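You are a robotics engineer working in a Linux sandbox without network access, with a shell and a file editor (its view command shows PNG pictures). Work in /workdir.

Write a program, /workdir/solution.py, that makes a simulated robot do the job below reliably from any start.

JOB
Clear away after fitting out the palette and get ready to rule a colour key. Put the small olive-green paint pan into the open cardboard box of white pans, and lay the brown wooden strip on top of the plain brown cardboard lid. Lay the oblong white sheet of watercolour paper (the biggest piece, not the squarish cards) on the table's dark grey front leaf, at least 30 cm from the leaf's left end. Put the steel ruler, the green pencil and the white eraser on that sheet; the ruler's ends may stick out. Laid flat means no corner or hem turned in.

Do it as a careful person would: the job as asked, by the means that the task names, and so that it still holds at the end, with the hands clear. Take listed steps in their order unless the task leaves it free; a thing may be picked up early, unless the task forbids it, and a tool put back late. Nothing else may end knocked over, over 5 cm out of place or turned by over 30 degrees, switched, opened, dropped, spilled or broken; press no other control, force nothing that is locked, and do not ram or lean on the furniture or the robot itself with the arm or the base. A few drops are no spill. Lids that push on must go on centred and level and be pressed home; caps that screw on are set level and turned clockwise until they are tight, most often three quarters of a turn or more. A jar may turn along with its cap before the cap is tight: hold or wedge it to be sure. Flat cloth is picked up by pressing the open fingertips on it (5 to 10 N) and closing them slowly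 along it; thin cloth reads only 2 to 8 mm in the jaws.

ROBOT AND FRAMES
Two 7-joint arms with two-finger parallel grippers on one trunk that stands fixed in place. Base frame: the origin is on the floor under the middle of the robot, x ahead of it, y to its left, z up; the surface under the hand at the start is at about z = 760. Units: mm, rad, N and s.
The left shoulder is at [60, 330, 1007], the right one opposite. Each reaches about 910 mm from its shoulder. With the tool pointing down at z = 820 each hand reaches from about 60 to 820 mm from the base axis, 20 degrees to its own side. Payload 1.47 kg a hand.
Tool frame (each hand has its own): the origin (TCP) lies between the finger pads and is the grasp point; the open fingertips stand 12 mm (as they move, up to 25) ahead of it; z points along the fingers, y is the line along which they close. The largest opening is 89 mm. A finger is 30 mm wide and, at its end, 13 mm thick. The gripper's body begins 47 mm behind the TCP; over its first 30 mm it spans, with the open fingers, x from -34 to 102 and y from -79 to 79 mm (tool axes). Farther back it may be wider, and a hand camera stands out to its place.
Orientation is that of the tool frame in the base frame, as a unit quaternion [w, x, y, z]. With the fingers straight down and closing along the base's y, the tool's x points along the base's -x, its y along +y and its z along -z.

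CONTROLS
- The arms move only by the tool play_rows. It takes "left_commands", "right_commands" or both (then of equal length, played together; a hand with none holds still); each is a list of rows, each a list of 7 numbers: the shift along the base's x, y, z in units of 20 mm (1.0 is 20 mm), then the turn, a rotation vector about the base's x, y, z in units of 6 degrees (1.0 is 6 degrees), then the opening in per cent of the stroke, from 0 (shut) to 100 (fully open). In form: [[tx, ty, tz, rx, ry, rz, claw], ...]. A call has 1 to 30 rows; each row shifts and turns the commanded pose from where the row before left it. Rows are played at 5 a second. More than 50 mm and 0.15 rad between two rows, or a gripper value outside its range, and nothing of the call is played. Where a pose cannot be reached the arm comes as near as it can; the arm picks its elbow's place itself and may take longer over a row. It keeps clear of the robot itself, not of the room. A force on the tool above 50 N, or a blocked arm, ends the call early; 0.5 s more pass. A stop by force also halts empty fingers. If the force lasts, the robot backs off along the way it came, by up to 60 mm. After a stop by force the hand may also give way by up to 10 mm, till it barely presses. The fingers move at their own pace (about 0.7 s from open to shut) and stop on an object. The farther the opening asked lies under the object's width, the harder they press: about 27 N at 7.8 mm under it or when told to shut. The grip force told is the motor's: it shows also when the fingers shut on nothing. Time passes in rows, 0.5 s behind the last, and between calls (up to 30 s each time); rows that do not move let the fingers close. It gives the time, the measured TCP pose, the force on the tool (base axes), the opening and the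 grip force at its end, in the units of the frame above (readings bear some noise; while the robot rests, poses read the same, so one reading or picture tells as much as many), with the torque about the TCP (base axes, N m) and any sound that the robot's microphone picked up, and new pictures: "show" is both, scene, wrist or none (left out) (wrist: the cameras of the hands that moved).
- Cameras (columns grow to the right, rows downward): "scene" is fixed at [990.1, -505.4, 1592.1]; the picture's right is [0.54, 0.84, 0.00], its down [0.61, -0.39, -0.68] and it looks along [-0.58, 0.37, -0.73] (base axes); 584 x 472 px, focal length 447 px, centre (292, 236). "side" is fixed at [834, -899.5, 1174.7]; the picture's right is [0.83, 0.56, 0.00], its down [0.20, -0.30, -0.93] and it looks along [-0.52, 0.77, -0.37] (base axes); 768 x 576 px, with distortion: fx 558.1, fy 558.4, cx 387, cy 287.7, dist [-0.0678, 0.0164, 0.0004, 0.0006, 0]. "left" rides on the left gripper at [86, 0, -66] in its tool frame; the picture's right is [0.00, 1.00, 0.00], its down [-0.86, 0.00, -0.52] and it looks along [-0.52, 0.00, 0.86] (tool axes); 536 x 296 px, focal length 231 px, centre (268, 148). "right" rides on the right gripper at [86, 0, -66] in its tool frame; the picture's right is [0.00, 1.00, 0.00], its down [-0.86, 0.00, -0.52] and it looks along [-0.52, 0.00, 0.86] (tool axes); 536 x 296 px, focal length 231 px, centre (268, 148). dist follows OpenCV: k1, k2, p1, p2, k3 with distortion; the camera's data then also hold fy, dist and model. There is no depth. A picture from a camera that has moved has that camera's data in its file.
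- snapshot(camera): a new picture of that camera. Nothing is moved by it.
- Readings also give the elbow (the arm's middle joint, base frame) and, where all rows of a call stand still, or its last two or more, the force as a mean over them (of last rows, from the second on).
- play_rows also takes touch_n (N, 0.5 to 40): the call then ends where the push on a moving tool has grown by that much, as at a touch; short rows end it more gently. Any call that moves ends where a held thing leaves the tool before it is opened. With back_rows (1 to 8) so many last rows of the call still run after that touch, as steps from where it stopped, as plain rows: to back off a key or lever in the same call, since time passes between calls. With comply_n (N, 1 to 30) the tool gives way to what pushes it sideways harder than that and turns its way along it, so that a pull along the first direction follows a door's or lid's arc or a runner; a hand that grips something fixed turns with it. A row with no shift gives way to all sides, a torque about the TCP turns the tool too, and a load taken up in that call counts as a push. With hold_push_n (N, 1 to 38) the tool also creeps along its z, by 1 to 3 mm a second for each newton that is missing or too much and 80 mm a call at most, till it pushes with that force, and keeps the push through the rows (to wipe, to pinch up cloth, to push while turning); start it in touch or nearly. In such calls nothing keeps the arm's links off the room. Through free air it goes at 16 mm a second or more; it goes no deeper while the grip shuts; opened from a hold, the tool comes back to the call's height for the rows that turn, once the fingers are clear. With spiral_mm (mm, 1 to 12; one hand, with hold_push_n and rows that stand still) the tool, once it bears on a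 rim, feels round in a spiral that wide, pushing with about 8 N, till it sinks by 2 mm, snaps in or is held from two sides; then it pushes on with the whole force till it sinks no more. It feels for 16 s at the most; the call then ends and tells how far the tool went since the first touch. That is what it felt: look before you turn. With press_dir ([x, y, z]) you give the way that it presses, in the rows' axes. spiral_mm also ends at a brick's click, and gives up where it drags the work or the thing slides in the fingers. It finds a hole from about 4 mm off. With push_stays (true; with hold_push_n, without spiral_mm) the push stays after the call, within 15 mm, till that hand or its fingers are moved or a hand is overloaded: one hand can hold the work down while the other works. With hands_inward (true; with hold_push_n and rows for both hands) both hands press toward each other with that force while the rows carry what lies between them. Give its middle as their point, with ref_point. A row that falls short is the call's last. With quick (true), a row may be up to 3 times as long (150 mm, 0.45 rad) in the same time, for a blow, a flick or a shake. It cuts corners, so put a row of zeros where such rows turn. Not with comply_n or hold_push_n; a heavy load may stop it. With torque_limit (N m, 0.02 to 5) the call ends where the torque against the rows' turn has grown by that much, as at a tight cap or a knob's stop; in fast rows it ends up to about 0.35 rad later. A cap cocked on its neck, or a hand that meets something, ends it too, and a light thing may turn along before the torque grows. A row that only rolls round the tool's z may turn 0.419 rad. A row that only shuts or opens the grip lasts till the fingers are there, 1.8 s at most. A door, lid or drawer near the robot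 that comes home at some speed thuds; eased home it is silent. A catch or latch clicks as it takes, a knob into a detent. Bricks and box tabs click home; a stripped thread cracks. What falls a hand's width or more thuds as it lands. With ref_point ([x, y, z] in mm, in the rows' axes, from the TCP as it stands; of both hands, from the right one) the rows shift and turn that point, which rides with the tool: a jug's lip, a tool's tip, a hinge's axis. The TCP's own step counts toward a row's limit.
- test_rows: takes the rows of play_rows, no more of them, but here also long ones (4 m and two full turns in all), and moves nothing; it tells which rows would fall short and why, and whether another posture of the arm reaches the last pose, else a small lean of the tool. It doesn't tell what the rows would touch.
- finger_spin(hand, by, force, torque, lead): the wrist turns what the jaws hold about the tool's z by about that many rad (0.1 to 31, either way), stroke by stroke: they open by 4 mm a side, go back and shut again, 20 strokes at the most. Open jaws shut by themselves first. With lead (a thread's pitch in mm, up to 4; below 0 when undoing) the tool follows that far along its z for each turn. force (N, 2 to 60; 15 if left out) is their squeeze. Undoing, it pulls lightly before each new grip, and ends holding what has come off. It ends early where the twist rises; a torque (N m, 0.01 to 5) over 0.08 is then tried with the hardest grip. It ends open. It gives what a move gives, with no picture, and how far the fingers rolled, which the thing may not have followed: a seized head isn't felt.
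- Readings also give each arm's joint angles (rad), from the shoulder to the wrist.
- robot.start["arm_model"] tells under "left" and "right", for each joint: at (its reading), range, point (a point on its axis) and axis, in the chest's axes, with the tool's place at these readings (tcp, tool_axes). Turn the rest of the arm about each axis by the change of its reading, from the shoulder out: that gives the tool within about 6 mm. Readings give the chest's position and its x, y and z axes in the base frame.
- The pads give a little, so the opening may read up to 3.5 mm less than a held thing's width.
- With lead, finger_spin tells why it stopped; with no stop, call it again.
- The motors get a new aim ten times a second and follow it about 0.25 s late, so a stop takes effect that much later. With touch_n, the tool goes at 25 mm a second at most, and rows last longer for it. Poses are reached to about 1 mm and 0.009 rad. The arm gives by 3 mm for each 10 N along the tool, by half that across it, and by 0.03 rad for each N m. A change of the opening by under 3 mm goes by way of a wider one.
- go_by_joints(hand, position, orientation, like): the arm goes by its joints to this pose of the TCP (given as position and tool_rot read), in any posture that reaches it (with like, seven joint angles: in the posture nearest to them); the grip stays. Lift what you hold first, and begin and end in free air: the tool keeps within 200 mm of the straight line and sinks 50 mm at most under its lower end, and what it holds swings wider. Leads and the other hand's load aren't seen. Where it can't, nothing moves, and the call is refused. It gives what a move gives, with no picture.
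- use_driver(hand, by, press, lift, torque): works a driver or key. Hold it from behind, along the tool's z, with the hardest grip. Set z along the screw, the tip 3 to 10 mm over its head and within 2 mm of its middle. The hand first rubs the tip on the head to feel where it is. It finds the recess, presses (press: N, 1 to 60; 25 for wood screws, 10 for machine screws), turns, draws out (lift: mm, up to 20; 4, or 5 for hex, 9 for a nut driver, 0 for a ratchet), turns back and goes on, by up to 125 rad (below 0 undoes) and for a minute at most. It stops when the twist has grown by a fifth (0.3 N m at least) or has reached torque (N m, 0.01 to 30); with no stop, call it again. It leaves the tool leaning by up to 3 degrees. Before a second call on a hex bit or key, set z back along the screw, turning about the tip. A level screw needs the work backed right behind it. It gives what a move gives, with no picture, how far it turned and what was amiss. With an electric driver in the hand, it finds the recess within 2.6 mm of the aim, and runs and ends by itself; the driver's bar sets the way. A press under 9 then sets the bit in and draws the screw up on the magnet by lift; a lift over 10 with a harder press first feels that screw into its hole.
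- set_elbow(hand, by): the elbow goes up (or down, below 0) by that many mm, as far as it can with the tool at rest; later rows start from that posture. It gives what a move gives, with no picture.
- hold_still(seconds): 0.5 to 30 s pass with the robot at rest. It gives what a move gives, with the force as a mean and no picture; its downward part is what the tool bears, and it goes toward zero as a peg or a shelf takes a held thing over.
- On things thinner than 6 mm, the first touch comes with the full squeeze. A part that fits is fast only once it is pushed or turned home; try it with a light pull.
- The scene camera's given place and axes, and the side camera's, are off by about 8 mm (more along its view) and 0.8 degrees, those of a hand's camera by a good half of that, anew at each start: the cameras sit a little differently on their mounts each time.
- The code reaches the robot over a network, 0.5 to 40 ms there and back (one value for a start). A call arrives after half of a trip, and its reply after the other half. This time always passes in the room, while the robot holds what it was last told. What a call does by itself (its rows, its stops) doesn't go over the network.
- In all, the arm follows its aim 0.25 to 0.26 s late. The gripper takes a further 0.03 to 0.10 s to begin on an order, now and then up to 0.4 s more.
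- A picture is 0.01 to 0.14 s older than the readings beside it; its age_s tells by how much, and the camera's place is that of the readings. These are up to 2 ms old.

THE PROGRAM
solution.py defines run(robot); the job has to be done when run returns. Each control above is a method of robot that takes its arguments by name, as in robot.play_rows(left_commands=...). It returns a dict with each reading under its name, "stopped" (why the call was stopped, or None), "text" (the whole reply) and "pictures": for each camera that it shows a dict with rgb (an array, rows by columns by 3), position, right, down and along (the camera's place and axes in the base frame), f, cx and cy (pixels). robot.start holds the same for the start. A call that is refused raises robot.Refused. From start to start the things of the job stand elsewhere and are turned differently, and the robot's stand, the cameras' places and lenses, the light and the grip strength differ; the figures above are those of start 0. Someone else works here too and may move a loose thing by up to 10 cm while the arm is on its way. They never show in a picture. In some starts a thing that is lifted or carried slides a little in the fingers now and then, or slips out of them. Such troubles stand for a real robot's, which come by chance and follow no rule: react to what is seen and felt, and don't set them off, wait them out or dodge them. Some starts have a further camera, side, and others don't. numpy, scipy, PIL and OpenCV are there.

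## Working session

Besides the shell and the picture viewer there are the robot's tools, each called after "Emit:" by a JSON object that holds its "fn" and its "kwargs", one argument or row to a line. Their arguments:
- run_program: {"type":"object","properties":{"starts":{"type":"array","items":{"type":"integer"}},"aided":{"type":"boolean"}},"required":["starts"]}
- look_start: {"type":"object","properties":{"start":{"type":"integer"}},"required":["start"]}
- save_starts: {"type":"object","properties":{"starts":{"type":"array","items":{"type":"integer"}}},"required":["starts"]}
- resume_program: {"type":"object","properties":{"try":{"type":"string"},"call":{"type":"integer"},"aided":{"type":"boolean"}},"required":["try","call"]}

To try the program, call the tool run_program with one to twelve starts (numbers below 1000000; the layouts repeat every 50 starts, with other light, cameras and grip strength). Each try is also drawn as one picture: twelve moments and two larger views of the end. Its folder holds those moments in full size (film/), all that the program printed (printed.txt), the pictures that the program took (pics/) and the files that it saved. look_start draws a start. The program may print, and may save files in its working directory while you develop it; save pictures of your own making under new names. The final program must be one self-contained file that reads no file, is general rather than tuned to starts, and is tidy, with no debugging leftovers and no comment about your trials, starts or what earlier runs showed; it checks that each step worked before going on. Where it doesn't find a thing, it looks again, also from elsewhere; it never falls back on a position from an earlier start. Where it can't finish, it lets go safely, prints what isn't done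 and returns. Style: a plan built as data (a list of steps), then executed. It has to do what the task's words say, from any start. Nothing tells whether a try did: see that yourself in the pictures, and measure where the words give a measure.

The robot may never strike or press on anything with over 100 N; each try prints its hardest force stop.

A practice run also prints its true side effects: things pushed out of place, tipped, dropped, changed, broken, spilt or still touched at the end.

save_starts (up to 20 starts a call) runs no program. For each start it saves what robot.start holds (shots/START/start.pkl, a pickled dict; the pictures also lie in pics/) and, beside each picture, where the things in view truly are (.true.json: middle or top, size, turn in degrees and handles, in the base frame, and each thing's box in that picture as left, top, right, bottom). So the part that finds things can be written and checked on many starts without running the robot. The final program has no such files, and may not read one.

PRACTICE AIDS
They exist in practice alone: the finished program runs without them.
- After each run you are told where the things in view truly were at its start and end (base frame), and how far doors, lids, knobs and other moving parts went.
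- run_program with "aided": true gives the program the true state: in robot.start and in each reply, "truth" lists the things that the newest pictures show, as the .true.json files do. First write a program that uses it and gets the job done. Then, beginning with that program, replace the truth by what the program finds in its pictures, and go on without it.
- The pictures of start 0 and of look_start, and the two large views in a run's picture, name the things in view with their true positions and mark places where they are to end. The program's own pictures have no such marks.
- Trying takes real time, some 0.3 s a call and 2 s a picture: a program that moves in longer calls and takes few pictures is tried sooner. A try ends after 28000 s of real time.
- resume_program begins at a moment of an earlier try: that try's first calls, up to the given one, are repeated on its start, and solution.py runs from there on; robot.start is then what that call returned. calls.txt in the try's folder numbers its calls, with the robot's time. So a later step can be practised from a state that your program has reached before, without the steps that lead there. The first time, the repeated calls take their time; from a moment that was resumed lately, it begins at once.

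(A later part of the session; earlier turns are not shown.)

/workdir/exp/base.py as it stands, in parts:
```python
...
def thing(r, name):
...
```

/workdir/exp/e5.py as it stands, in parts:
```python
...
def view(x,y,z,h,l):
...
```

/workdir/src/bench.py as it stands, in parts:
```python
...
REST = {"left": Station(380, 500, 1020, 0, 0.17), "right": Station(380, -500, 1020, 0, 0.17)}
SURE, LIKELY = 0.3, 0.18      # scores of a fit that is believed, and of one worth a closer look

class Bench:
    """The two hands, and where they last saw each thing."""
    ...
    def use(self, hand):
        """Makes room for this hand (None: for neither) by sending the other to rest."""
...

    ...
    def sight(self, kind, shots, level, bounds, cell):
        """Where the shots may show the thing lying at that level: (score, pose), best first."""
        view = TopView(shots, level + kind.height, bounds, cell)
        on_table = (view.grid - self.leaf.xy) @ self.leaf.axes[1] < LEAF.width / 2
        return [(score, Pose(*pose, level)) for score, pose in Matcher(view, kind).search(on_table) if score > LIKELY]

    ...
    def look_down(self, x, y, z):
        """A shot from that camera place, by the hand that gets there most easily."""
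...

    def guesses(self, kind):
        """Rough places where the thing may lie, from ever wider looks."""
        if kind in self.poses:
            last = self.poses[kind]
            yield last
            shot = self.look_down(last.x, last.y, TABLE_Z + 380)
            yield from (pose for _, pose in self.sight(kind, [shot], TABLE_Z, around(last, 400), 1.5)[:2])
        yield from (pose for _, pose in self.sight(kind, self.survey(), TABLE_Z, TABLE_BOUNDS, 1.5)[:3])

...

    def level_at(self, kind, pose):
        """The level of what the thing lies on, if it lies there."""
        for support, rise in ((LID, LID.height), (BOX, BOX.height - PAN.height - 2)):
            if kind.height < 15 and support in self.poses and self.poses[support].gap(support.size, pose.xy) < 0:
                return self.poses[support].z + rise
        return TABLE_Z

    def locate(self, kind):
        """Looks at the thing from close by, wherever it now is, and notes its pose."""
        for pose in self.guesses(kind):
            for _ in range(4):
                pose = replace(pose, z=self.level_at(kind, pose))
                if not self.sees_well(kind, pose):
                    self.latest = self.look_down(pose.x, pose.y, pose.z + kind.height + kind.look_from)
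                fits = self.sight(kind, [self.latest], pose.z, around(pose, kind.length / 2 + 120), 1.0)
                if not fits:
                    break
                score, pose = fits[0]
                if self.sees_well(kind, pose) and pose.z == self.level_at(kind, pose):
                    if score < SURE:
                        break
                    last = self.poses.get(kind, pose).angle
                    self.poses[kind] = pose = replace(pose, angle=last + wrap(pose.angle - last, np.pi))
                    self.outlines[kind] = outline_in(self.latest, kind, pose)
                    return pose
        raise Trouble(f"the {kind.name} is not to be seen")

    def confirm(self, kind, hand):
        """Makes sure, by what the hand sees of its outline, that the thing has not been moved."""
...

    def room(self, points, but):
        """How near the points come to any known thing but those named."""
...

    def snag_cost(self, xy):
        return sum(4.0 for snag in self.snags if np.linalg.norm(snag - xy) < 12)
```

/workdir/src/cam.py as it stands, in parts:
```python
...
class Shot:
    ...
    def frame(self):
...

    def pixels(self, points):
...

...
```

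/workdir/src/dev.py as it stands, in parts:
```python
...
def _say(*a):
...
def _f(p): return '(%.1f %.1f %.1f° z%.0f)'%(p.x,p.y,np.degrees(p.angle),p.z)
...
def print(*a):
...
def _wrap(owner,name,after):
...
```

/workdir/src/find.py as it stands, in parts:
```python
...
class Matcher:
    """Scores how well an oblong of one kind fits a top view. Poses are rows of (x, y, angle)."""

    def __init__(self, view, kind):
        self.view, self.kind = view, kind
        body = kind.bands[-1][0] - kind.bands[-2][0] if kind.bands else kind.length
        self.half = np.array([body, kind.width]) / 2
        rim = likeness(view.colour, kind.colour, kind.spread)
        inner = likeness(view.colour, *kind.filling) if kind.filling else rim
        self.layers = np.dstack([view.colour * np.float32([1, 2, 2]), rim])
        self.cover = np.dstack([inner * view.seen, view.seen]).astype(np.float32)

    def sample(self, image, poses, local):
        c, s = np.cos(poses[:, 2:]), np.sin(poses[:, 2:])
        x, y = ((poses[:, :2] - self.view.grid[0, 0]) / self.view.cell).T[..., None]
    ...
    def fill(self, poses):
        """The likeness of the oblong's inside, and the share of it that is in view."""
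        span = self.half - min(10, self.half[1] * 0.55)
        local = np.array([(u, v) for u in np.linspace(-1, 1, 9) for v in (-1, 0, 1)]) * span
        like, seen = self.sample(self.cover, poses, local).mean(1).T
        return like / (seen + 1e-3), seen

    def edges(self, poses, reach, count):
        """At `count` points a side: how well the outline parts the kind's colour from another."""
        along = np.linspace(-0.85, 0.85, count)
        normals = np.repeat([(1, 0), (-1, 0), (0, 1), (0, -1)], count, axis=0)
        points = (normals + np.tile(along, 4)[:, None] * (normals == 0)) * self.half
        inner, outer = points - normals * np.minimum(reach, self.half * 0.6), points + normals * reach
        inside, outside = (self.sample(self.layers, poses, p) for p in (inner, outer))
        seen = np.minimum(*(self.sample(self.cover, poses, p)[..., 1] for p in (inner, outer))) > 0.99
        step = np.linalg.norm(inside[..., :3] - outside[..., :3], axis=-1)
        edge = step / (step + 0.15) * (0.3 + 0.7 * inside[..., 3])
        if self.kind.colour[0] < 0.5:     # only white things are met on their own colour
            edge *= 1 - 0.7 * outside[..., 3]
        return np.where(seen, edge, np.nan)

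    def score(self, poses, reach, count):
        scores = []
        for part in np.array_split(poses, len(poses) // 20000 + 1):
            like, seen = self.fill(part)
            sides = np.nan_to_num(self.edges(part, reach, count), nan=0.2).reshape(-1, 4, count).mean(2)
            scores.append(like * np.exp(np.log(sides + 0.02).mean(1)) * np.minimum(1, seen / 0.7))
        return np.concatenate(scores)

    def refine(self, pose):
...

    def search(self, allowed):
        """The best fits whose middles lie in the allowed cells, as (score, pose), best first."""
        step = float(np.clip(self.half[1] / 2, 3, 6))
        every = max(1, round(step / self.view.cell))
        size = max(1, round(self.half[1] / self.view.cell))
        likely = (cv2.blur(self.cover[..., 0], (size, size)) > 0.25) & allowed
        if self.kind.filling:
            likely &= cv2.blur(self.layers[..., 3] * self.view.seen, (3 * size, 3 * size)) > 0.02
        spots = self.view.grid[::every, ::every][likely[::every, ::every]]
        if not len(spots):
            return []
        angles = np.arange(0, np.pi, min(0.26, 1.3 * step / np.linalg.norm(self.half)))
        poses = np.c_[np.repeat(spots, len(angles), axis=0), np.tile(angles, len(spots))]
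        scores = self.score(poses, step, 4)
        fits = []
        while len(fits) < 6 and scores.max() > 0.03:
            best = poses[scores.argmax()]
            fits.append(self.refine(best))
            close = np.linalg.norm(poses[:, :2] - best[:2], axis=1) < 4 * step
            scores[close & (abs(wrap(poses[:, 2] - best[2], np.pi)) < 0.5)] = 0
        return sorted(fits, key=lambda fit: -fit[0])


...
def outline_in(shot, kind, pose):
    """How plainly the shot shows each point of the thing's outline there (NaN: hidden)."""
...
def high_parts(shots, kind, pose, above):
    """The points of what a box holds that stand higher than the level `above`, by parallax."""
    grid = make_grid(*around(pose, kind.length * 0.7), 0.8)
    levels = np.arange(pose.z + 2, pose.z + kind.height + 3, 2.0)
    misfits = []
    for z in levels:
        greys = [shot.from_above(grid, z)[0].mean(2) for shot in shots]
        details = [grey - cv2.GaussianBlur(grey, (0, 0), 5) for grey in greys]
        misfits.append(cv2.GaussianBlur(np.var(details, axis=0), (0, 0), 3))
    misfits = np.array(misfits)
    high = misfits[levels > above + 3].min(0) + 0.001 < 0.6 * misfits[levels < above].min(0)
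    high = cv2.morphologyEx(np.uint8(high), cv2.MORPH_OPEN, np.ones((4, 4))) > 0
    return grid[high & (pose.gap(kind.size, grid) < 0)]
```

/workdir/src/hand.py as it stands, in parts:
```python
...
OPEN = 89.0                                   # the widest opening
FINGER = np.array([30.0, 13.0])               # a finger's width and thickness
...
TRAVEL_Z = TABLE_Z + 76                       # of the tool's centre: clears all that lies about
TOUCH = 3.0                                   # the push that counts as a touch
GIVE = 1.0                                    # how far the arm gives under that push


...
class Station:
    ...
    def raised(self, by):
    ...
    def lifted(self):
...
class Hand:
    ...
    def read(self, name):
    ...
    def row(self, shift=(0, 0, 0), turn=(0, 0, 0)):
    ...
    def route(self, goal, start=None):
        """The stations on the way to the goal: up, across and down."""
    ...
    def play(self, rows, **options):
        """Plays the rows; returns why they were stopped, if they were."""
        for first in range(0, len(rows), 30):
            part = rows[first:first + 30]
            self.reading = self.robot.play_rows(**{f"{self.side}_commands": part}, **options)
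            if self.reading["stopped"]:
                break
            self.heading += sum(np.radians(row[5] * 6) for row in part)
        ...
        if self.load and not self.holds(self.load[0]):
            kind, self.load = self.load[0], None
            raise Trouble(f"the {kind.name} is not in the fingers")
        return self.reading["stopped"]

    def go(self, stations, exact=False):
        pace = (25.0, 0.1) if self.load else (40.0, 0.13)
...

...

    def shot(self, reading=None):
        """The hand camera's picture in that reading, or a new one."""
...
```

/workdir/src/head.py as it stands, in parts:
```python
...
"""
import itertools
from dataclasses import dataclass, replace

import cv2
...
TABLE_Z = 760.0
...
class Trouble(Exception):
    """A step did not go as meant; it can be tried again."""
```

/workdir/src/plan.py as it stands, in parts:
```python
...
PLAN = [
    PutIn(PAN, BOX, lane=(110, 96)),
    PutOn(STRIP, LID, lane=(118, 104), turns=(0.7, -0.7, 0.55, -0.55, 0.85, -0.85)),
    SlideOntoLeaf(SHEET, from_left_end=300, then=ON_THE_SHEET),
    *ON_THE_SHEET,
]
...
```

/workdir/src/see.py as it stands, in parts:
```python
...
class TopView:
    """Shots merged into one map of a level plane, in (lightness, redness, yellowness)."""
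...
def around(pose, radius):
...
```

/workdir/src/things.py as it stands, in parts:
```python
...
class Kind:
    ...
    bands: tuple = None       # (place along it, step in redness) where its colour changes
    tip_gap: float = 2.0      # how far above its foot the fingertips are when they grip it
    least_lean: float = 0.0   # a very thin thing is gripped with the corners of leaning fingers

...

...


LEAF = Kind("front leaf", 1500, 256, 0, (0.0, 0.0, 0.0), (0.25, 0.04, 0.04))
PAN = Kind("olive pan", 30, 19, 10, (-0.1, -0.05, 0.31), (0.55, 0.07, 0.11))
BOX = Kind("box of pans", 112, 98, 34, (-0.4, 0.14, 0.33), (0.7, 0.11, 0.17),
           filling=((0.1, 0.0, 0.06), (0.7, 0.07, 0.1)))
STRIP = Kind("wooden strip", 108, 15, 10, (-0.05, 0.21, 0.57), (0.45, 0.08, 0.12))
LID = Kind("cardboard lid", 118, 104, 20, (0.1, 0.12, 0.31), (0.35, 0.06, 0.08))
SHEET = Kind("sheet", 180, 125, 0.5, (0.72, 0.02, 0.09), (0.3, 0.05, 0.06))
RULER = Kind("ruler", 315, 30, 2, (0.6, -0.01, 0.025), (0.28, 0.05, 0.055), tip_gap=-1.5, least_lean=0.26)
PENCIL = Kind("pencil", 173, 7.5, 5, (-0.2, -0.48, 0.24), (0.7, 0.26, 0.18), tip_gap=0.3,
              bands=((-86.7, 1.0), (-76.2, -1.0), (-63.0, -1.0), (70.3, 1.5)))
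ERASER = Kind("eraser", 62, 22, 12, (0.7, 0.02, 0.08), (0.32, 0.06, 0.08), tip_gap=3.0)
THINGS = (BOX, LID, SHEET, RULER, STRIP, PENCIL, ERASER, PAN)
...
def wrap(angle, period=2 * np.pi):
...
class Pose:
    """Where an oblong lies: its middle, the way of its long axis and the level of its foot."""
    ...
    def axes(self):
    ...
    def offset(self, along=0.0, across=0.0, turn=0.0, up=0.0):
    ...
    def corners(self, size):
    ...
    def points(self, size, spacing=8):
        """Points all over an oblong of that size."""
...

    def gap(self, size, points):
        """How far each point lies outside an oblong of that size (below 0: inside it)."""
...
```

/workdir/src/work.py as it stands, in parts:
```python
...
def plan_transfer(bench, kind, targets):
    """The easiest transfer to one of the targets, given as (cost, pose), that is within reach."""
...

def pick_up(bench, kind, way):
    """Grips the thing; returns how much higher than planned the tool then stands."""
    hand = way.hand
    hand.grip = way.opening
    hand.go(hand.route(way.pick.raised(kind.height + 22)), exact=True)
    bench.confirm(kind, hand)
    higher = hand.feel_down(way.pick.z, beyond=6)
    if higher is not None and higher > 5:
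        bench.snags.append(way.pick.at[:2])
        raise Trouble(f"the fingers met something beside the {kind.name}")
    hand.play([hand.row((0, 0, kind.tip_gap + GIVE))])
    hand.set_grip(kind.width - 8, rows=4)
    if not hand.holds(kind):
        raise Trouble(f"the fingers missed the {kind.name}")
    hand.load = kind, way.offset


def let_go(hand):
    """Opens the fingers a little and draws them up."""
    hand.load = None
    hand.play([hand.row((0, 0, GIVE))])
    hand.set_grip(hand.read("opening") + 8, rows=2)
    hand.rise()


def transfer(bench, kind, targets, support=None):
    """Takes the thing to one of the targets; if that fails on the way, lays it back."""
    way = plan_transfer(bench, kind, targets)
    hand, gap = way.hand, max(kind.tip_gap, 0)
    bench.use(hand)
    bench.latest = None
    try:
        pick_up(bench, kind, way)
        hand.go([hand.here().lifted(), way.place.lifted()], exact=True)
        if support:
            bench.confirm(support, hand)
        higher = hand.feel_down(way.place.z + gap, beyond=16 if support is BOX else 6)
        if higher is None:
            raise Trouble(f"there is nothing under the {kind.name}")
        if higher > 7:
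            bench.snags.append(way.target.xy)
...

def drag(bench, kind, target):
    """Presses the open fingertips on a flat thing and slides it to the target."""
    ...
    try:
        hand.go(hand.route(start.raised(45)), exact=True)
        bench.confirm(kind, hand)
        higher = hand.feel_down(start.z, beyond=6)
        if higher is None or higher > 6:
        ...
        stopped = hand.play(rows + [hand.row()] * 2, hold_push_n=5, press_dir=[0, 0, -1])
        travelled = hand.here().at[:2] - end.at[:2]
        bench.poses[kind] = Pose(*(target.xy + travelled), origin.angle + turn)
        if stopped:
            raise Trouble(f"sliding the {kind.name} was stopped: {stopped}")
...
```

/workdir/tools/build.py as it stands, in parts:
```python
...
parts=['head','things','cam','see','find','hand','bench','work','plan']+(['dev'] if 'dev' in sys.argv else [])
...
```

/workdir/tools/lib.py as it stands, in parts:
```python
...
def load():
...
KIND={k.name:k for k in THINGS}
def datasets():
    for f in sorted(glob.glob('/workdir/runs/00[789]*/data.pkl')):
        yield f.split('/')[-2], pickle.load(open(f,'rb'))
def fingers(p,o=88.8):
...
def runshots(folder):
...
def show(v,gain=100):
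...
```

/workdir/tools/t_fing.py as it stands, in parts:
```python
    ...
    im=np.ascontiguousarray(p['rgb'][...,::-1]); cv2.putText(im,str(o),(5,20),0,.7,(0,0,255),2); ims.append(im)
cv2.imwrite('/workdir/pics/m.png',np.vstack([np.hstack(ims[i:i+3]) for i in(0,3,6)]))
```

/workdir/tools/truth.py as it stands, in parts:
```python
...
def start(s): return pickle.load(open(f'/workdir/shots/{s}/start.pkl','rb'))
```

```bash
cd /workdir && grep 'sight eraser' runs/011_start3/log.txt | tail -9 | cut -c1-120; grep 'sight eraser' runs/011_start0/log.txt | tail -4| cut -c1-120; cat > tools/shots.py <<'EOF'
from lib import *
ims=[]
for a in sys.argv[2:]:
    f,ns=a.split(':'); S,d=runshots(f)
    for n in ns.split(','):
        s=S[int(n)]; im=np.ascontiguousarray(s.rgb[...,::-1]).copy()
        cs,_=cv2.findContours(np.uint8(s.clear<0.5),cv2.RETR_LIST,cv2.CHAIN_APPROX_SIMPLE); cv2.drawContours(im,cs,-1,(255,0,255),1)
        for name,sh,level,b,c,fits in d['sights']:
            if sh==[int(n)%len(S)] and fits:
                k=KIND[name]; P=Pose(*fits[0][1:]).corners(k.size); uv=s.pixels(np.c_[P,[level+k.height]*4])
                for q in uv: cv2.circle(im,tuple(map(int,q.round())),2,(0,0,255),-1)
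        cv2.putText(im,f[4:]+' '+n,(5,16),0,.5,(0,255,255),1); ims.append(im)
c=int(sys.argv[1])
while len(ims)%c: ims.append(ims[0]*0)
cv2.imwrite('/workdir/pics/m.png',np.vstack([np.hstack(ims[i:i+c]) for i in range(0,len(ims),c)]))
EOF
cd tools && python3 shots.py 3 011_start3:17,22,51,58,67,81,82 011_start0:-1,-2
```

```text
 510.8 sight eraser #85 0.2s 0.48(411.1 282.9 86.3° z760) 0.44(467.6 252.5 132.4° z760)
 522.6 sight eraser #88 0.3s 0.43(467.7 247.0 135.1° z760) 0.41(466.0 236.5 34.0° z760)
 524.9 sight eraser #89 0.2s 0.47(469.3 205.9 45.4° z760) 0.47(415.2 278.9 83.5° z760)
 527.0 sight eraser #90 0.1s 0.51(407.4 171.7 81.0° z760) 0.50(473.5 221.8 85.6° z760)
 529.6 sight eraser #91 0.3s 0.53(403.5 168.1 81.1° z760) 0.53(403.5 168.4 80.7° z760)
 541.9 sight eraser #94 0.3s 0.46(465.3 198.9 38.7° z760) 0.45(402.5 168.9 79.4° z760)
 544.5 sight eraser #95 0.2s 0.49(480.5 224.2 69.2° z760) 0.47(408.0 173.0 85.0° z760)
 560.3 sight eraser #98 0.3s 0.54(416.0 277.1 83.1° z760) 0.47(473.4 222.1 87.7° z760)
 563.2 sight eraser #99 0.3s 0.47(411.6 281.2 83.9° z760) 0.43(429.7 260.6 156.7° z760)
 261.2 sight eraser #42 0.1s 0.86(298.5 27.0 90.7° z760) 0.86(298.5 26.9 91.1° z760)
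 380.2 sight eraser #59 0.1s 0.86(298.8 26.7 91.5° z760) 0.86(298.8 26.7 91.1° z760)
 408.6 sight eraser #63 0.1s 0.64(424.5 195.7 89.8° z760) 0.55(369.9 251.0 94.2° z760)
 429.2 sight eraser #70 0.1s 0.57(424.7 200.8 90.1° z760) 0.50(371.1 249.9 95.9° z760)
```

View /workdir/pics/m.png

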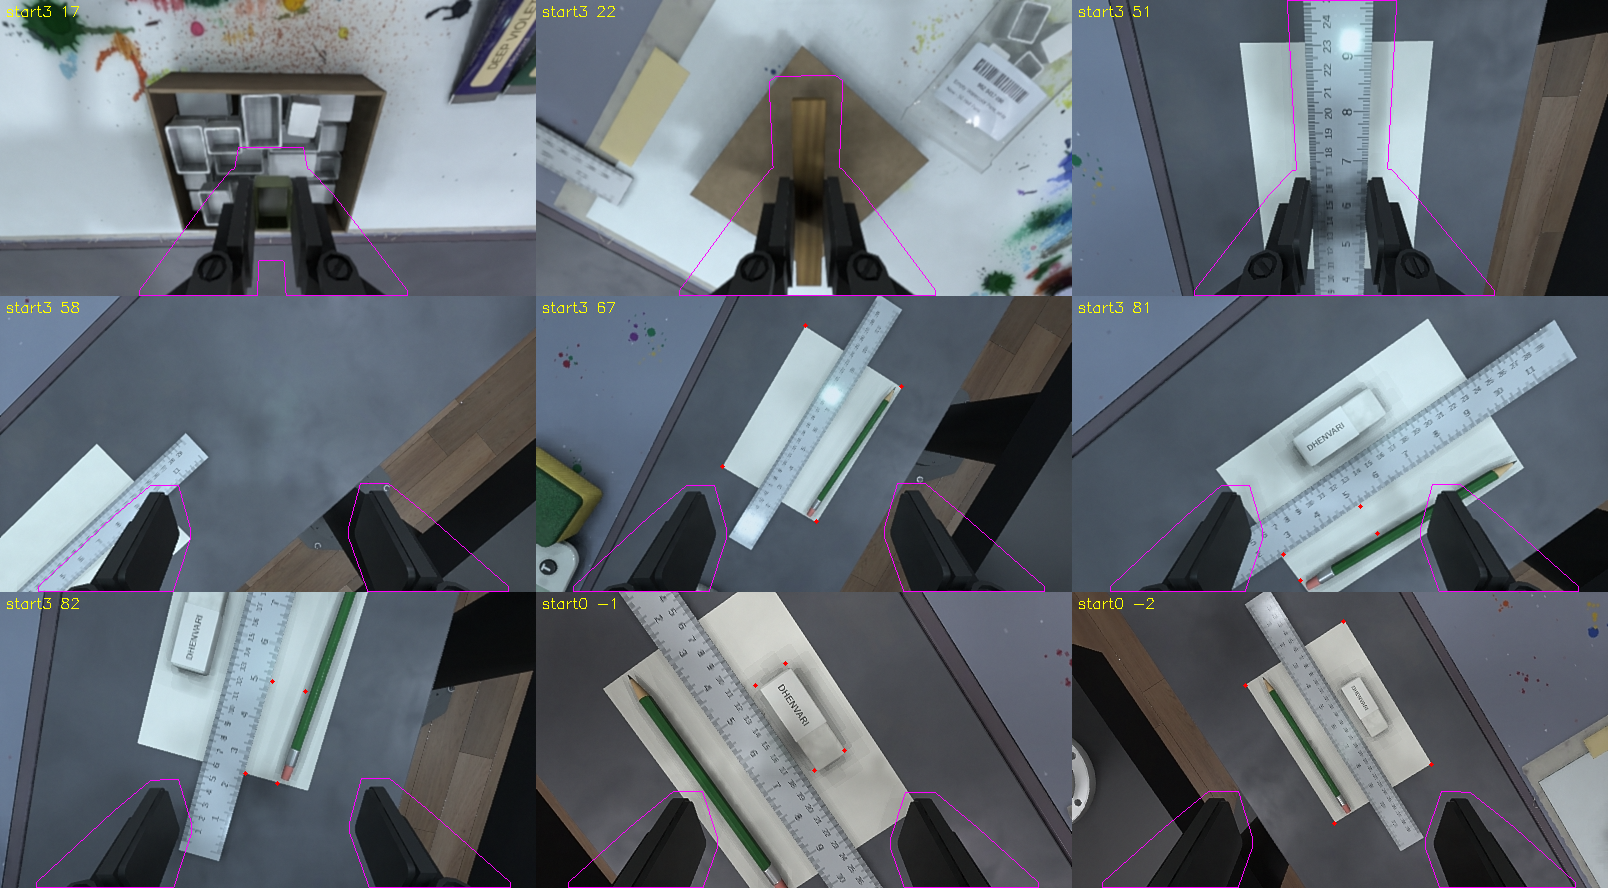

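```bash
cd /workdir && python3 - <<'EOF'
import re
p='/workdir/src/find.py'; s=open(p).read()
s=s.replace("""        local = np.array([(u, v) for u in np.linspace(-1, 1, 9) for v in (-1, 0, 1)]) * span
""","""        rows = np.linspace(-1, 1, 3 if self.kind.width < 50 else 6)
        local = np.array([(u, v) for u in np.linspace(-1, 1, 7) for v in rows]) * span
""")
s=s.replace("""        step = np.linalg.norm(inside[..., :3] - outside[..., :3], axis=-1)
""","""        step = np.linalg.norm(inside[..., :3] - outside[..., :3], axis=-1)
        if self.kind.shadowed:
            step = np.maximum(inside[..., 0] - outside[..., 0], 0)
""")
s=s.replace("scores.append(like * np.exp(np.log(sides + 0.02).mean(1)) * np.minimum(1, seen / 0.7))","scores.append(like / (1 / (sides + 0.02)).mean(1) * np.minimum(1, seen / 0.7))")
open(p,'w').write(s)
p='/workdir/src/things.py'; s=open(p).read()
s=s.replace("    tip_gap: float","    shadowed: bool = False    # always lighter than what is next to it, if only by its shadow\n    tip_gap: float")
s=s.replace("(0.32, 0.06, 0.08), tip_gap=3.0)","(0.32, 0.06, 0.08), shadowed=True, tip_gap=3.0)")
open(p,'w').write(s)
EOF
cat > tools/t_er.py <<'EOF'
from lib import *
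for f,T,first in(('011_start3',Pose(472,224,np.radians(87)),80),('011_start0',Pose(426,197,np.pi/2),62)):
    S,d=runshots(f)
    for n in range(first,len(S)):
        s=S[n]; c=s.frame()[0]
        if np.hypot(*(c[:2]-T.xy))>70 or c[2]<900: continue
        v=TopView([s],772,around(T,150),1.0); F=Matcher(v,ERASER).search(v.seen)
        good=[(round(sc,2),T.axes@(p[:2]-T.xy),round(np.degrees(wrap(p[2]-T.angle,np.pi)))) for sc,p in F if np.hypot(*(p[:2]-T.xy))<8 and abs(wrap(p[2]-T.angle,np.pi))<.2]
        bad=[(round(sc,2),p) for sc,p in F if not(np.hypot(*(p[:2]-T.xy))<8 and abs(wrap(p[2]-T.angle,np.pi))<.2)]
        print(f,n,(c-[*T.xy,772]).round(),*good[:1],'|',*bad[:1])
EOF
cd tools && python3 t_er.py | sed 's/np.float64//g;s/array//g'
```

```text
011_start3 80 [-36.  -0. 249.] | (0.31, ([477.4 , 280.9 ,   2.11]))
011_start3 81 [  2.   0. 151.] | (0.4, ([414.5 , 276.4 ,   1.36]))
011_start3 84 [-36.   0. 249.] | (0.33, ([403.4 , 170.6 ,   1.69]))
011_start3 87 [-35.   1. 248.] | (0.31, ([477.4 , 281.8 ,   2.12]))
011_start3 89 [ -3.  22. 150.] | (0.31, ([440.4 , 296.8 ,  -0.03]))
011_start3 90 [ -1. -18. 149.] | (0.48, ([407.2 , 171.2 ,   1.42]))
011_start3 93 [-35.   2. 249.] (0.54, ([-0.03, -1.3 ]), 0) | (0.31, ([470.2 , 163.1 ,   0.88]))
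011_start3 95 [ -6. -26. 150.] | (0.36, ([406.9 , 169.9 ,   1.66]))
011_start3 97 [-36.   1. 250.] | (0.31, ([474.3 , 286.4 ,   0.67]))
011_start3 98 [ 11.  -1. 149.] | (0.41, ([414.6 , 276.7 ,   1.38]))
011_start0 62 [-40.   3. 245.] | (0.34, ([429.2 , 257.  ,   2.26]))
011_start0 63 [ -3.   2. 146.] | (0.33, ([383.7, 282. ,   0.9]))
011_start0 66 [-29.  -1. 238.] | (0.31, ([428.7 , 257.3 ,   2.29]))
011_start0 67 [-36.   0. 346.] | (0.33, ([379.3 , 116.4 ,   2.41]))
011_start0 69 [-31.  -0. 240.] | (0.3, ([379.3 , 119.4 ,   2.36]))
011_start0 70 [ -2.   0. 138.] | (0.31, ([382.8 , 123.9 ,   2.13]))
```

```bash
cd /workdir/tools && cat > t_er2.py <<'EOF'
from lib import *
ims=[]
for f,T,ns in(('011_start3',Pose(472,224,np.radians(87)),(80,81,90,98)),('011_start0',Pose(426,197,np.pi/2),(62,63,66,70))):
    S,d=runshots(f)
    for n in ns:
        s=S[n]
        v=TopView([s],772,around(T,150),1.0); M=Matcher(v,ERASER); sc,p=M.refine(np.array([T.x,T.y,T.angle]))
        print(f,n,round(sc,2),p,M.edges(p[None],3.0,16).reshape(4,16).mean(1),M.fill(p[None])[0])
        v=TopView([s],772,around(T,50),0.3); L=v.colour[...,0]; m=np.median(L[120:210,120:210])
        ims.append(np.uint8(np.clip((L-m)*400+190,0,255))[::-1,::-1][50:280,:330])
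cv2.imwrite('/workdir/pics/m.png',np.vstack([np.hstack(ims[:4]),np.hstack(ims[4:])]))
EOF
python3 t_er2.py
```

```text
011_start3 80 0.54 [473.   223.7    1.52] [0.6  0.38 0.62 0.64] [0.98]
011_start3 81 0.53 [473.8 224.1   1.5] [0.67 0.35 0.68 0.62] [0.95]
011_start3 90 0.52 [473.6  224.     1.51] [0.51 0.45 0.64 0.59] [0.93]
011_start3 98 0.53 [473.6  224.     1.51] [0.64 0.36 0.63 0.64] [0.96]
011_start0 62 0.54 [425.   197.7    1.57] [0.57 0.4  0.62 0.63] [0.97]
011_start0 63 0.58 [424.4  198.     1.57] [0.64 0.38 0.68 0.76] [0.99]
011_start0 66 0.57 [425.4  198.3    1.57] [0.6  0.49 0.63 0.65] [0.93]
011_start0 70 0.51 [425.3  198.     1.57] [0.52 0.38 0.67 0.64] [0.93]
```

View /workdir/pics/m.png

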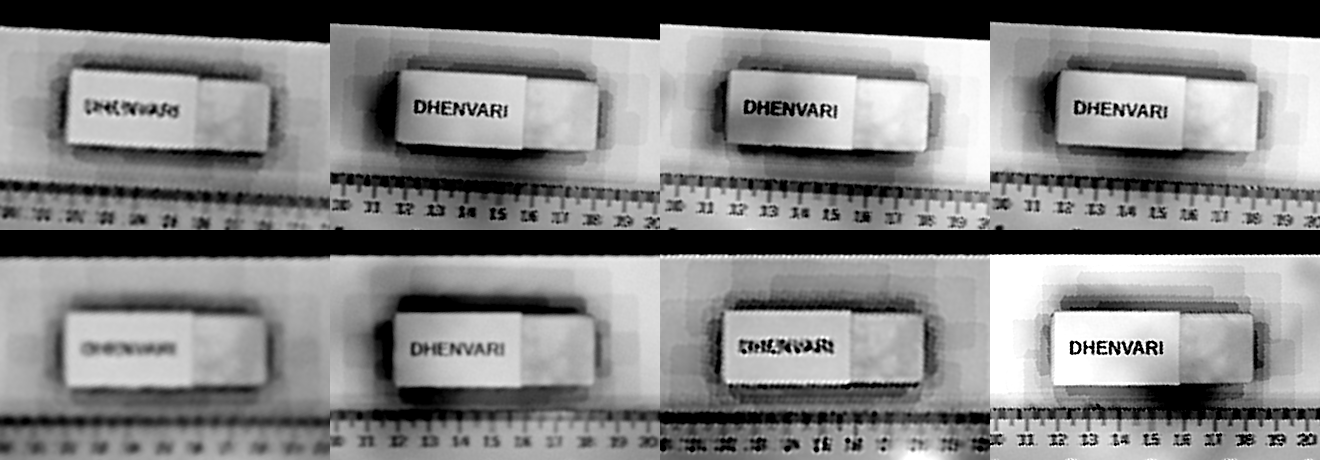

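```bash
cd /workdir/tools && cat > t_high.py <<'EOF'
from lib import *
ims=[]
for f in sys.argv[1:]:
  for F in sorted(glob.glob('/workdir/runs/'+f)):
    S,d=runshots(os.path.basename(F))
    for ns,p,above in d['high'][:1]:
        P=Pose(*p); H=high_parts([S[n] for n in ns],BOX,P,above)
        v=TopView([S[ns[0]]],794,around(P,80),0.5); im=show(v,110); o=im.copy()
        px=lambda q:((np.array(v.grid.shape[:2])-1-(q-v.grid[0,0])/0.5)[...,::-1]).round().astype(np.int32)
        for q in px(H): cv2.circle(o,tuple(map(int,q)),1,(0,0,255),-1)
        im=cv2.addWeighted(im,.6,o,.4,0)
        if 'spots' in dir(PutIn):
            for c,s in PLAN[0].spots(P,H,above-5,lambda xy:0)[:2]:
                cv2.polylines(im,[px(s.corners(np.array([30,19+26+8])))],True,(0,255,0),1); cv2.putText(im,'%.1f'%c,tuple(map(int,px(s.xy))),0,.4,(255,0,0),1)
        ims.append(im)
while len(ims)%5 and len(ims)>5: ims.append(ims[0]*0)
cv2.imwrite('/workdir/pics/m.png',np.vstack([np.hstack(ims[i:i+5]) for i in range(0,len(ims),5)]))
EOF
python3 t_high.py '011_*'
```

```text
(no output)
```

View /workdir/pics/m.png

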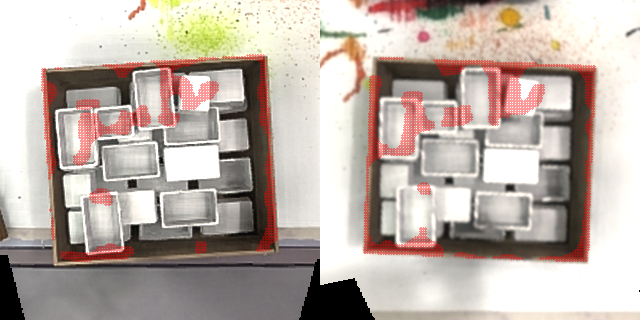

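```bash
cd /workdir && python3 - <<'EOF'
def sub(p,*pairs):
    p='/workdir/src/'+p; s=open(p).read()
    for a,b in zip(pairs[::2],pairs[1::2]):
        assert a in s,(p,a); s=s.replace(a,b)
    open(p,'w').write(s)
sub('things.py',"tip_gap=-1.5, least_lean","tip_gap=-0.5, least_lean","tip_gap=0.3,","tip_gap=-0.5,",
"tip_gap: float = 2.0      # how far above its foot the fingertips are when they grip it","tip_gap: float = 2.0      # how far the fingertips are raised from a touch before they grip it",
"shadowed=True, tip_gap=3.0","shadowed=True, tip_gap=2.5",
"""    def gap(self""","""    def swept(self, size, target, turn):
        \"\"\"Points all over the ground that an oblong covers on its way to the target.\"\"\"
        return np.concatenate([Pose(*(self.xy + part * (target.xy - self.xy)), self.angle + part * turn).points(size)
                               for part in np.linspace(0, 1, 12)])

    def gap(self""")
sub('find.py',
'''    """Scores how well an oblong of one kind fits a top view. Poses are rows of (x, y, angle)."""

    def __init__(self, view, kind):''','''    """Scores how well an oblong of one kind fits a top view. Poses are rows of (x, y, angle).

    The outlines of the `others`, given as (kind, pose), hardly count as the oblong's own.
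    """

    def __init__(self, view, kind, others=()):''',
"        self.cover = np.dstack([inner * view.seen, view.seen]).astype(np.float32)",
"""        taken = sum((pose.gap(other.size, view.grid) < 0 for other, pose in others), np.zeros(view.seen.shape))
        self.cover = np.dstack([inner * view.seen, view.seen, taken]).astype(np.float32)""",
"like, seen = self.sample(self.cover, poses, local).mean(1).T","like, seen, _ = self.sample(self.cover, poses, local).mean(1).T",
"        seen = np.minimum(*(self.sample(self.cover, poses, p)[..., 1] for p in (inner, outer))) > 0.99\n",
"        within, without = (self.sample(self.cover, poses, p) for p in (inner, outer))\n",
"        return np.where(seen, edge, np.nan)",
"        edge *= 1 - 0.6 * np.minimum(abs(within[..., 2] - without[..., 2]), 1)\n        return np.where(within[..., 1] * without[..., 1] > 0.99, edge, np.nan)",
'''    def search(self, allowed):
        """The best fits whose middles lie in the allowed cells, as (score, pose), best first."""
        step = float(np.clip(self.half[1] / 2, 3, 6))
''','''    def search(self, allowed):
        """The best fits whose middles lie in the allowed cells, as (score, pose), best first."""
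        step = 3 * self.view.cell if self.kind.shadowed else float(np.clip(self.half[1] / 2, 3, 6))
''',
"while len(fits) < 6 and scores.max() > 0.03:","while len(fits) < 8 and scores.max() > 0.03:",
"0.6 * misfits[levels < above]","0.7 * misfits[levels < above]",
"return grid[high & (pose.gap(kind.size, grid) < 0)]","return grid[high & (pose.gap(kind.size, grid) < -7)]")
s=open('src/hand.py').read()
a=s.index('    def go(self'); b=s.index('    def shot(')
s=s[:a]+'''    def go(self, stations):
        pace = (30.0, 0.11) if self.load else (40.0, 0.13)
        stopped = self.play(self.rows(stations, *pace) + [self.row()] * 2)
        if stopped:
            raise Trouble(f"the {self.side} arm was stopped: {stopped}")

    def rise(self):
        self.go([self.here().lifted()])

    def feel_down(self, goal, beyond=6):
        """Lowers the tool till it touches; returns how far above the goal that was (None: no touch)."""
        here = self.here()
        if np.linalg.norm((goal.at - here.at)[:2]) > 8:
            raise Trouble(f"the {self.side} arm fell short")
        slow = max(1, round((8 + beyond) / 1.5))
        rows = self.rows([replace(goal, z=here.z - 3), goal.raised(8)], step=4)
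        rows += [self.row((0, 0, -(8 + beyond) / slow))] * slow + [self.row()]
        return self.here().z - goal.z if self.play(rows, touch_n=TOUCH) else None

    def nudge_up(self, by):
        self.play([self.row((0, 0, by))])

    def set_grip(self, opening):
        self.grip = float(np.clip(opening, 0, OPEN))
        self.play([self.row()] * 3)

    def holds(self, kind):
        return -3.5 < self.read("opening") - kind.width < 2.5

'''+s[b:]
s=s.replace("GIVE = 1.0                                    # how far the arm gives under that push\n","")
s=s.replace('''            kind, self.load = self.load[0], None
            raise Trouble(f"the {kind.name} is not in the fingers")''','''            kind, self.load = self.load[0], None
            raise Slipped(f"the {kind.name} slipped out of the fingers")''')
s=s.replace("slow = max(1, round((8 + beyond) / 1.5))","slow = round((8 + beyond) / 1.5)")
open('src/hand.py','w').write(s)
open('src/head.py','a').write('''

class Slipped(Trouble):
    """What a hand held is no longer in its fingers."""
''')
sub('bench.py',
"        return [(score, Pose(*pose, level)) for score, pose in Matcher(view, kind).search(on_table) if score > LIKELY]",
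"""        others = [known for known in self.poses.items() if kind.shadowed and known[0] is not kind]
        fits = Matcher(view, kind, others).search(on_table)
        return [(score, Pose(*pose, level)) for score, pose in fits if score > LIKELY]""",
"""        for support, rise in ((LID, LID.height), (BOX, BOX.height - PAN.height - 2)):
            if kind.height < 15 and support in self.poses and self.poses[support].gap(support.size, pose.xy) < 0:
                return self.poses[support].z + rise
        return TABLE_Z
""","""        if self.over(LID, kind, pose):
            return self.poses[LID].z + LID.height
        if self.over(BOX, kind, pose):
            return self.poses[BOX].z + BOX.height - kind.height
        return TABLE_Z

    def triangulate(self, kind, pose):
        \"\"\"The pose with its level measured, by a second shot from beside the latest.\"\"\"
        shots = [self.latest, self.look_aside(1)]
        fits = self.sight(kind, shots[1:], pose.z, around(pose, kind.length / 2 + 30), 1.0)
        if not fits:
            return pose
        runs = [(seen.xy - at[:2]) / (at[2] - pose.z - kind.height)
                for seen, (at, _) in zip((pose, fits[0][1]), (shot.frame() for shot in shots))]
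        rise = (pose.xy - fits[0][1].xy) @ (runs[0] - runs[1]) / ((runs[0] - runs[1]) ** 2).sum()
        return Pose(*(pose.xy - runs[0] * rise), pose.angle, pose.z + rise)
""",
"""    def level_at(self""","""    def over(self, support, kind, pose):
        \"\"\"Whether a small thing at that pose has its middle over the support.\"\"\"
        return (kind.width < 50 and support in self.poses
                and self.poses[support].gap(support.size, pose.xy) < 0)

    def level_at(self""",
"""    def guesses(self""","""    def look_aside(self, side):
        \"\"\"A shot from a little to one side of the latest.\"\"\"
        return self.look_down(*(self.latest.frame()[0] + (-25, 40 * side, 0)))

    def guesses(self""",
"""                    last = self.poses.get(kind, pose).angle
                    self.poses[kind] = pose = replace(pose, angle=last + wrap(pose.angle - last, np.pi))
                    self.outlines[kind] = outline_in(self.latest, kind, pose)
                    return pose
""","""                    if self.over(BOX, kind, pose):
                        pose = self.triangulate(kind, pose)
                    self.poses[kind], self.outlines[kind] = pose, outline_in(self.latest, kind, pose)
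                    return pose
""",
"SURE, LIKELY = 0.3, 0.18","SURE, LIKELY = 0.3, 0.15",
"""    def snag_cost""","""    def in_the_way(self, points, within, but):
        return [kind for kind, pose in self.poses.items()
                if kind not in but and pose.gap(kind.size, points).min() < within]

    def snag_cost""")
s=open('src/work.py').read()
a=s.index('def pick_up'); b=s.index('def drag')
s=s[:a]+'''def pick_up(bench, kind, way):
    hand = way.hand
    hand.grip = way.opening
    hand.go(hand.route(way.pick.raised(kind.height + 22)))
    bench.confirm(kind, hand)
    higher = hand.feel_down(way.pick)
    if higher is not None and higher > 5.5:
        bench.snags.append(way.pick.at[:2])
        raise Trouble(f"the fingers met something beside the {kind.name}")
    hand.nudge_up(kind.tip_gap)
    hand.set_grip(kind.width - 8)
    if not hand.holds(kind):
        raise Trouble(f"the fingers missed the {kind.name}")
    hand.load = kind, way.offset


def carry_z(bench, kind, way):
    """The tool's height on the way: low over the leaf, on which only small things lie."""
    turn = way.place.heading - way.pick.heading
    ground = bench.poses[kind].swept(kind.size + (20, 2 * FINGER[1]), way.target, turn)
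    if ((bench.leaf.xy - ground) @ bench.leaf.axes[1]).max() < LEAF.width / 2:
        return max(way.pick.z, way.place.z) + 24
    return max(TRAVEL_Z, max(way.pick.z, way.place.z) + 24)


def put_down(bench, kind, way, support):
    hand = way.hand
    if support:
        bench.confirm(support, hand)
    place = way.place.raised(max(kind.tip_gap, 0))
    higher = hand.feel_down(place, beyond=22 if support is BOX else 6)
    if higher is None:
        raise Trouble(f"there is nothing under the {kind.name}")
    if higher > 6.5:
        bench.snags.append(way.target.xy)
        raise Trouble(f"the {kind.name} met something on its way down")
    hand.load = None
    bench.poses[kind] = way.target


def let_go(hand):
    """Opens the fingers a little and draws them up."""
    hand.load = None
    hand.nudge_up(0.5)
    hand.set_grip(hand.read("opening") + 7)
    hand.rise()


def transfer(bench, kind, targets, support=None):
    """Takes the thing to one of the targets; if it can't be put down there, lays it back."""
    way = plan_transfer(bench, kind, targets)
    hand, z = way.hand, carry_z(bench, kind, way)
    bench.use(hand)
    bench.latest = None
    try:
        pick_up(bench, kind, way)
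        hand.go([replace(hand.here(), z=z), replace(way.place, z=z)])
        put_down(bench, kind, way, support)
    except Slipped:
        here = hand.here()
        bench.poses[kind] = Pose(here.x, here.y, here.heading)
        raise
    except Trouble:
        if hand.load:
            hand.go([replace(hand.here(), z=z), replace(way.pick, z=z)])
            hand.feel_down(way.pick)
        raise
    finally:
        let_go(hand)


def lay_aside(bench, kind, needed):
    """Moves the thing to the nearest free place on the leaf that is clear of the needed points."""
    origin, spots = bench.poses[kind], []
    for along, across, turn in itertools.product(range(-600, 700, 30), range(-90, 91, 30), range(4)):
        spot = bench.leaf.offset(along, across, turn * np.pi / 4)
        if (bench.leaf.gap(LEAF.size, spot.corners(kind.size)).max() < -35
                and spot.gap(kind.size, needed).min() > 35 and bench.room(spot.points(kind.size), [kind]) > 35):
            spots.append((np.linalg.norm(spot.xy - origin.xy) / 100 + bench.snag_cost(spot.xy), spot))
    transfer(bench, kind, sorted(spots, key=lambda spot: spot[0])[:16])
    bench.locate(kind)


'''+s[b:]
s=s.replace("hand.go(hand.route(start.raised(45)), exact=True)","hand.go(hand.route(start.raised(45)))").replace("hand.feel_down(start.z, beyond=6)","hand.feel_down(start)")
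s=s.replace('''        travelled = hand.here().at[:2] - end.at[:2]
        bench.poses[kind] = Pose(*(target.xy + travelled), origin.angle + turn)
''','''        bench.poses[kind] = Pose(*(target.xy + (hand.here().at - end.at)[:2]), target.angle)
''')
open('src/work.py','w').write(s)
sub('head.py',"import itertools\n","import itertools\nfrom collections import Counter\n")
EOF
cat > src/plan.py <<'EOF'
# ------------------------------------------------------------------ steps
# A step can look at its things, tell from what was seen whether it holds, and be done.

def shortfall(room, wanted=20):
    return float((np.maximum(0, wanted - np.asarray(room)) ** 2).sum()) / 100


@dataclass(frozen=True)
class PutOn:
    """Lays a thing on a support, wholly within an area of that size about the support's middle."""
    thing: Kind
    support: Kind
    area: tuple
    beside: tuple = ()        # what is on the support by then
    turns: tuple = (0.0,)     # angles to the support at which it may be laid

    def __str__(self):
        return f"{self.thing.name} on the {self.support.name}"

    def look(self, bench):
        bench.locate(self.support)
        bench.locate(self.thing)

    def margins(self, bench, pose):
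        """How far the thing at that pose stays inside the area's ends and sides."""
        support = bench.poses[self.support]
        return np.divide(self.area, 2) - abs((pose.corners(self.thing.size) - support.xy) @ support.axes.T).max(0)

    def holds(self, bench):
        pose = bench.poses[self.thing]
        under = bench.in_the_way(pose.points(self.thing.size, 4), -2.5, but=[self.thing])
        return self.margins(bench, pose).min() > 0 and not set(under) & set(self.beside)

    def targets(self, bench):
        """For each turn, the place with most room to the area's edges and to other things."""
        support, but = bench.poses[self.support], [self.thing, self.support]

        def cost(spot):
            return (shortfall(self.margins(bench, spot)) + shortfall(bench.room(spot.points(self.thing.size), but))
                    + 100 * (self.margins(bench, spot).min() < 0) + np.linalg.norm(spot.xy - support.xy) / 200)

        spots = [min((support.offset(along, across, turn, self.support.height)
                      for along in (0, -25, 25) for across in range(-50, 51, 2)), key=cost) for turn in self.turns]
        return [(cost(spot), spot) for spot in spots]

    def do(self, bench):
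        targets = self.targets(bench)
        needed = min(targets, key=lambda target: target[0])[1].points(self.thing.size)
        for kind in bench.in_the_way(needed, 3, but=[self.thing, self.support]):
            bench.locate(kind)
            if kind in GRIPPABLE and kind in bench.in_the_way(needed, 3, but=[]):
                return lay_aside(bench, kind, bench.poses[self.support].points(self.area))
        transfer(bench, self.thing, targets, self.support)


class PutIn(PutOn):
    """Lays a thing into an open box, where what is in it leaves room below the rim."""

    def __str__(self):
        return f"{self.thing.name} in the {self.support.name}"

    def holds(self, bench):
        rim = bench.poses[self.support].z + self.support.height
        return super().holds(bench) and bench.poses[self.thing].z + self.thing.height / 2 < rim

    def spots(self, box, high, level, snag_cost):
        """For each turn, the place where thing and fingers keep farthest from walls and high parts."""
        taken = np.array([FINGER[0], self.thing.width + 2 * FINGER[1] + 8])

        def cost(spot):
            crowded = np.exp(-np.maximum(spot.gap(taken, high), 0) / 6).sum() / 60
            walled = shortfall(-box.gap(self.area, spot.corners(taken)).max(), 8) * 10
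            return crowded + walled + np.linalg.norm(spot.xy - box.xy) / 12 + snag_cost(spot.xy)

        shifts = list(itertools.product(range(-24, 25, 3), repeat=2))
        spots = [min((box.offset(*shift, turn, level - box.z) for shift in shifts), key=cost) for turn in self.turns]
        return [(cost(spot), spot) for spot in spots]

    def targets(self, bench):
        box = bench.locate(self.support)
        level = bench.level_at(self.thing, box)
        high = high_parts([bench.latest, bench.look_aside(1), bench.look_aside(-1)], self.support, box, level + 3)
        return self.spots(box, high, level, bench.snag_cost)


@dataclass(frozen=True)
class SlideOntoLeaf:
    """Slides a flat thing onto the leaf, after laying aside what is in its way."""
    thing: Kind
    from_left_end: float
    then: tuple               # the steps that follow on it, whose areas are cleared as well

    def __str__(self):
        return f"{self.thing.name} on the {LEAF.name}"

    def look(self, bench):
        bench.locate(self.thing)

    def holds(self, bench):
        allowed = bench.leaf.offset(-self.from_left_end / 2)
        corners = bench.poses[self.thing].corners(self.thing.size)
        return allowed.gap(LEAF.size - (self.from_left_end, 0), corners).max() < -10

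    def needed(self, bench, target, but=None):
        """The ground of the slide, and that of the following steps but for one thing's own."""
        origin = bench.poses[self.thing]
        path = origin.swept(self.thing.size, target, wrap(target.angle - origin.angle, np.pi))
        return np.concatenate([path] + [target.points(step.area) for step in self.then if step.thing is not but])

    def in_the_way(self, bench, target):
        return [kind for kind, pose in bench.poses.items() if kind is not self.thing
                and pose.gap(kind.size, self.needed(bench, target, kind)).min() < 12]

    def target(self, bench):
        """The place on the leaf, ahead of the thing or to the left of that, with least in the way."""
        ahead = bench.leaf.axes[0] @ (bench.poses[self.thing].xy - bench.leaf.xy)
        limit = LEAF.length / 2 - self.from_left_end - self.thing.length / 2 - 45
        places = [bench.leaf.offset(min(ahead + shift, limit)) for shift in (0, 25, 50, 75)]
        return min(places, key=lambda at: sum(1 if kind in GRIPPABLE else 10 for kind in self.in_the_way(bench, at)))

    def do(self, bench):
        for step in self.then:
            bench.locate(step.thing)
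        target = self.target(bench)
        for kind in GRIPPABLE:
            if kind in self.in_the_way(bench, target):
                lay_aside(bench, kind, self.needed(bench, target))
        bench.locate(self.thing)
        blocking = self.in_the_way(bench, target)
        if blocking:
            raise Trouble(f"the {blocking[0].name} is in the way")
        drag(bench, self.thing, target)


ON_THE_SHEET = (
    PutOn(RULER, SHEET, area=(365, 54)),
    PutOn(PENCIL, SHEET, area=(178, 122), beside=(RULER,)),
    PutOn(ERASER, SHEET, area=(174, 120), beside=(RULER, PENCIL)),
)
PLAN = [
    PutIn(PAN, BOX, area=(110, 96), turns=(0.0, np.pi / 2)),
    PutOn(STRIP, LID, area=(117, 103), turns=(0.7, -0.7, 0.55, -0.55, 0.85, -0.85)),
    SlideOntoLeaf(SHEET, from_left_end=300, then=ON_THE_SHEET),
    *ON_THE_SHEET,
]
TRIES = 12      # for each step


def execute(plan, bench, seen):
    """Works on the first step that is not seen to hold, till a whole round finds nothing to do."""
    def first_open():
        return next((step for step in plan if step not in seen or not step.holds(bench)), None)

    tries, tries_before = Counter(), -1
    while sum(tries.values()) > tries_before:
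        tries_before = sum(tries.values())
        seen.clear()
        while (step := first_open()) is not None:
            try:
                seen.discard(step)
                step.look(bench)
                seen.add(step)
                if step is not first_open():
                    continue
                if tries[step] < TRIES:
                    seen.discard(step)
                    step.do(bench)
            except Trouble as trouble:
                print(f"{step}: {trouble}")
            tries[step] += 1
            if tries[step] > TRIES:
                return


def run(robot):
    bench, seen = Bench(robot), set()
    for job in (bench.take_stock, lambda: execute(PLAN, bench, seen), lambda: bench.use(None)):
        try:
            job()
        except (Trouble, robot.Refused) as trouble:
            print(trouble)
    undone = [str(step) for step in PLAN if step not in seen or not step.holds(bench)]
    print("Not done: " + "; ".join(undone) if undone else "All done.")
EOF
sed -i 's/^THINGS = .*/GRIPPABLE = (RULER, PENCIL, STRIP, ERASER, PAN)\nTHINGS = (BOX, LID, SHEET, *GRIPPABLE)/' src/things.py
cat >> src/dev.py <<'EOF'
_wrap(Bench,'triangulate',lambda r,t,*a:_say('triangulated',_f(r),'%.1f'%r.z))
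EOF
python3 tools/build.py dev && python3 -c "import solution" && cd tools && sed -i 's/F=Matcher(v,ERASER)/F=Matcher(v,ERASER,O)/; s/    S,d=runshots(f)/    S,d=runshots(f); O=[(KIND[n],Pose(*[x for x in d["sights"] if x[0]==n and x[5]][-1][5][0][1:])) for n in("sheet","ruler","pencil")]/' t_er.py && python3 t_er.py | sed 's/np.float64//g;s/array//g' && sed -i 's/above-5/above-3/' t_high.py && python3 t_high.py '011_*'
```

```text
011_start3 80 [-36.  -0. 249.] (0.54, ([-0.24, -1.21]), 0) | (0.31, ([403.  , 169.7 ,   1.71]))
011_start3 81 [  2.   0. 151.] (0.54, ([ 0.36, -1.18]), 0) | (0.35, ([413.8 , 276.6 ,   1.37]))
011_start3 84 [-36.   0. 249.] (0.55, ([ 0.06, -1.2 ]), 0) | (0.31, ([403.6 , 170.9 ,   1.69]))
011_start3 87 [-35.   1. 248.] (0.55, ([ 0.06, -1.2 ]), 0) | (0.31, ([403.6 , 170.7 ,   1.69]))
011_start3 89 [ -3.  22. 150.] (0.52, ([ 0.44, -0.68]), 1) | (0.37, ([474.4 , 245.6 ,   1.46]))
011_start3 90 [ -1. -18. 149.] (0.52, ([ 0.08, -1.5 ]), -1) | (0.47, ([407.2 , 171.6 ,   1.42]))
011_start3 93 [-35.   2. 249.] (0.54, ([ 0.06, -1.2 ]), 0) | (0.31, ([403.6, 171.3,   1.7]))
011_start3 95 [ -6. -26. 150.] (0.54, ([ 0.05, -1.  ]), 0) | (0.33, ([406.2 , 170.  ,   1.68]))
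011_start3 97 [-36.   1. 250.] (0.55, ([ 0.06, -1.2 ]), 0) | (0.32, ([403.6 , 170.4 ,   1.69]))
011_start3 98 [ 11.  -1. 149.] (0.55, ([ 0.27, -1.39]), 0) | (0.36, ([406.9, 173.7,   1.6]))
011_start0 62 [-40.   3. 245.] (0.54, ([0.7, 1. ]), 0) | (0.27, ([428.6 , 256.6 ,   2.23]))
011_start0 63 [ -3.   2. 146.] (0.58, ([1. , 1.3]), 0) | (0.28, ([433.5 , 253.9 ,   2.24]))
011_start0 66 [-29.  -1. 238.] (0.57, ([1.3, 0.6]), 0) | (0.26, ([372.1 , 253.6 ,   1.82]))
011_start0 67 [-36.   0. 346.] (0.55, ([1.2, 0.4]), 1) | (0.26, ([409.2 , 194.9 ,   2.43]))
011_start0 69 [-31.  -0. 240.] (0.54, ([1., 1.]), 0) | (0.31, ([441.6, 142.8,   1.5]))
011_start0 70 [ -2.   0. 138.] (0.51, ([1. , 0.7]), 0) | (0.28, ([434.9 , 180.8 ,   2.03]))
```

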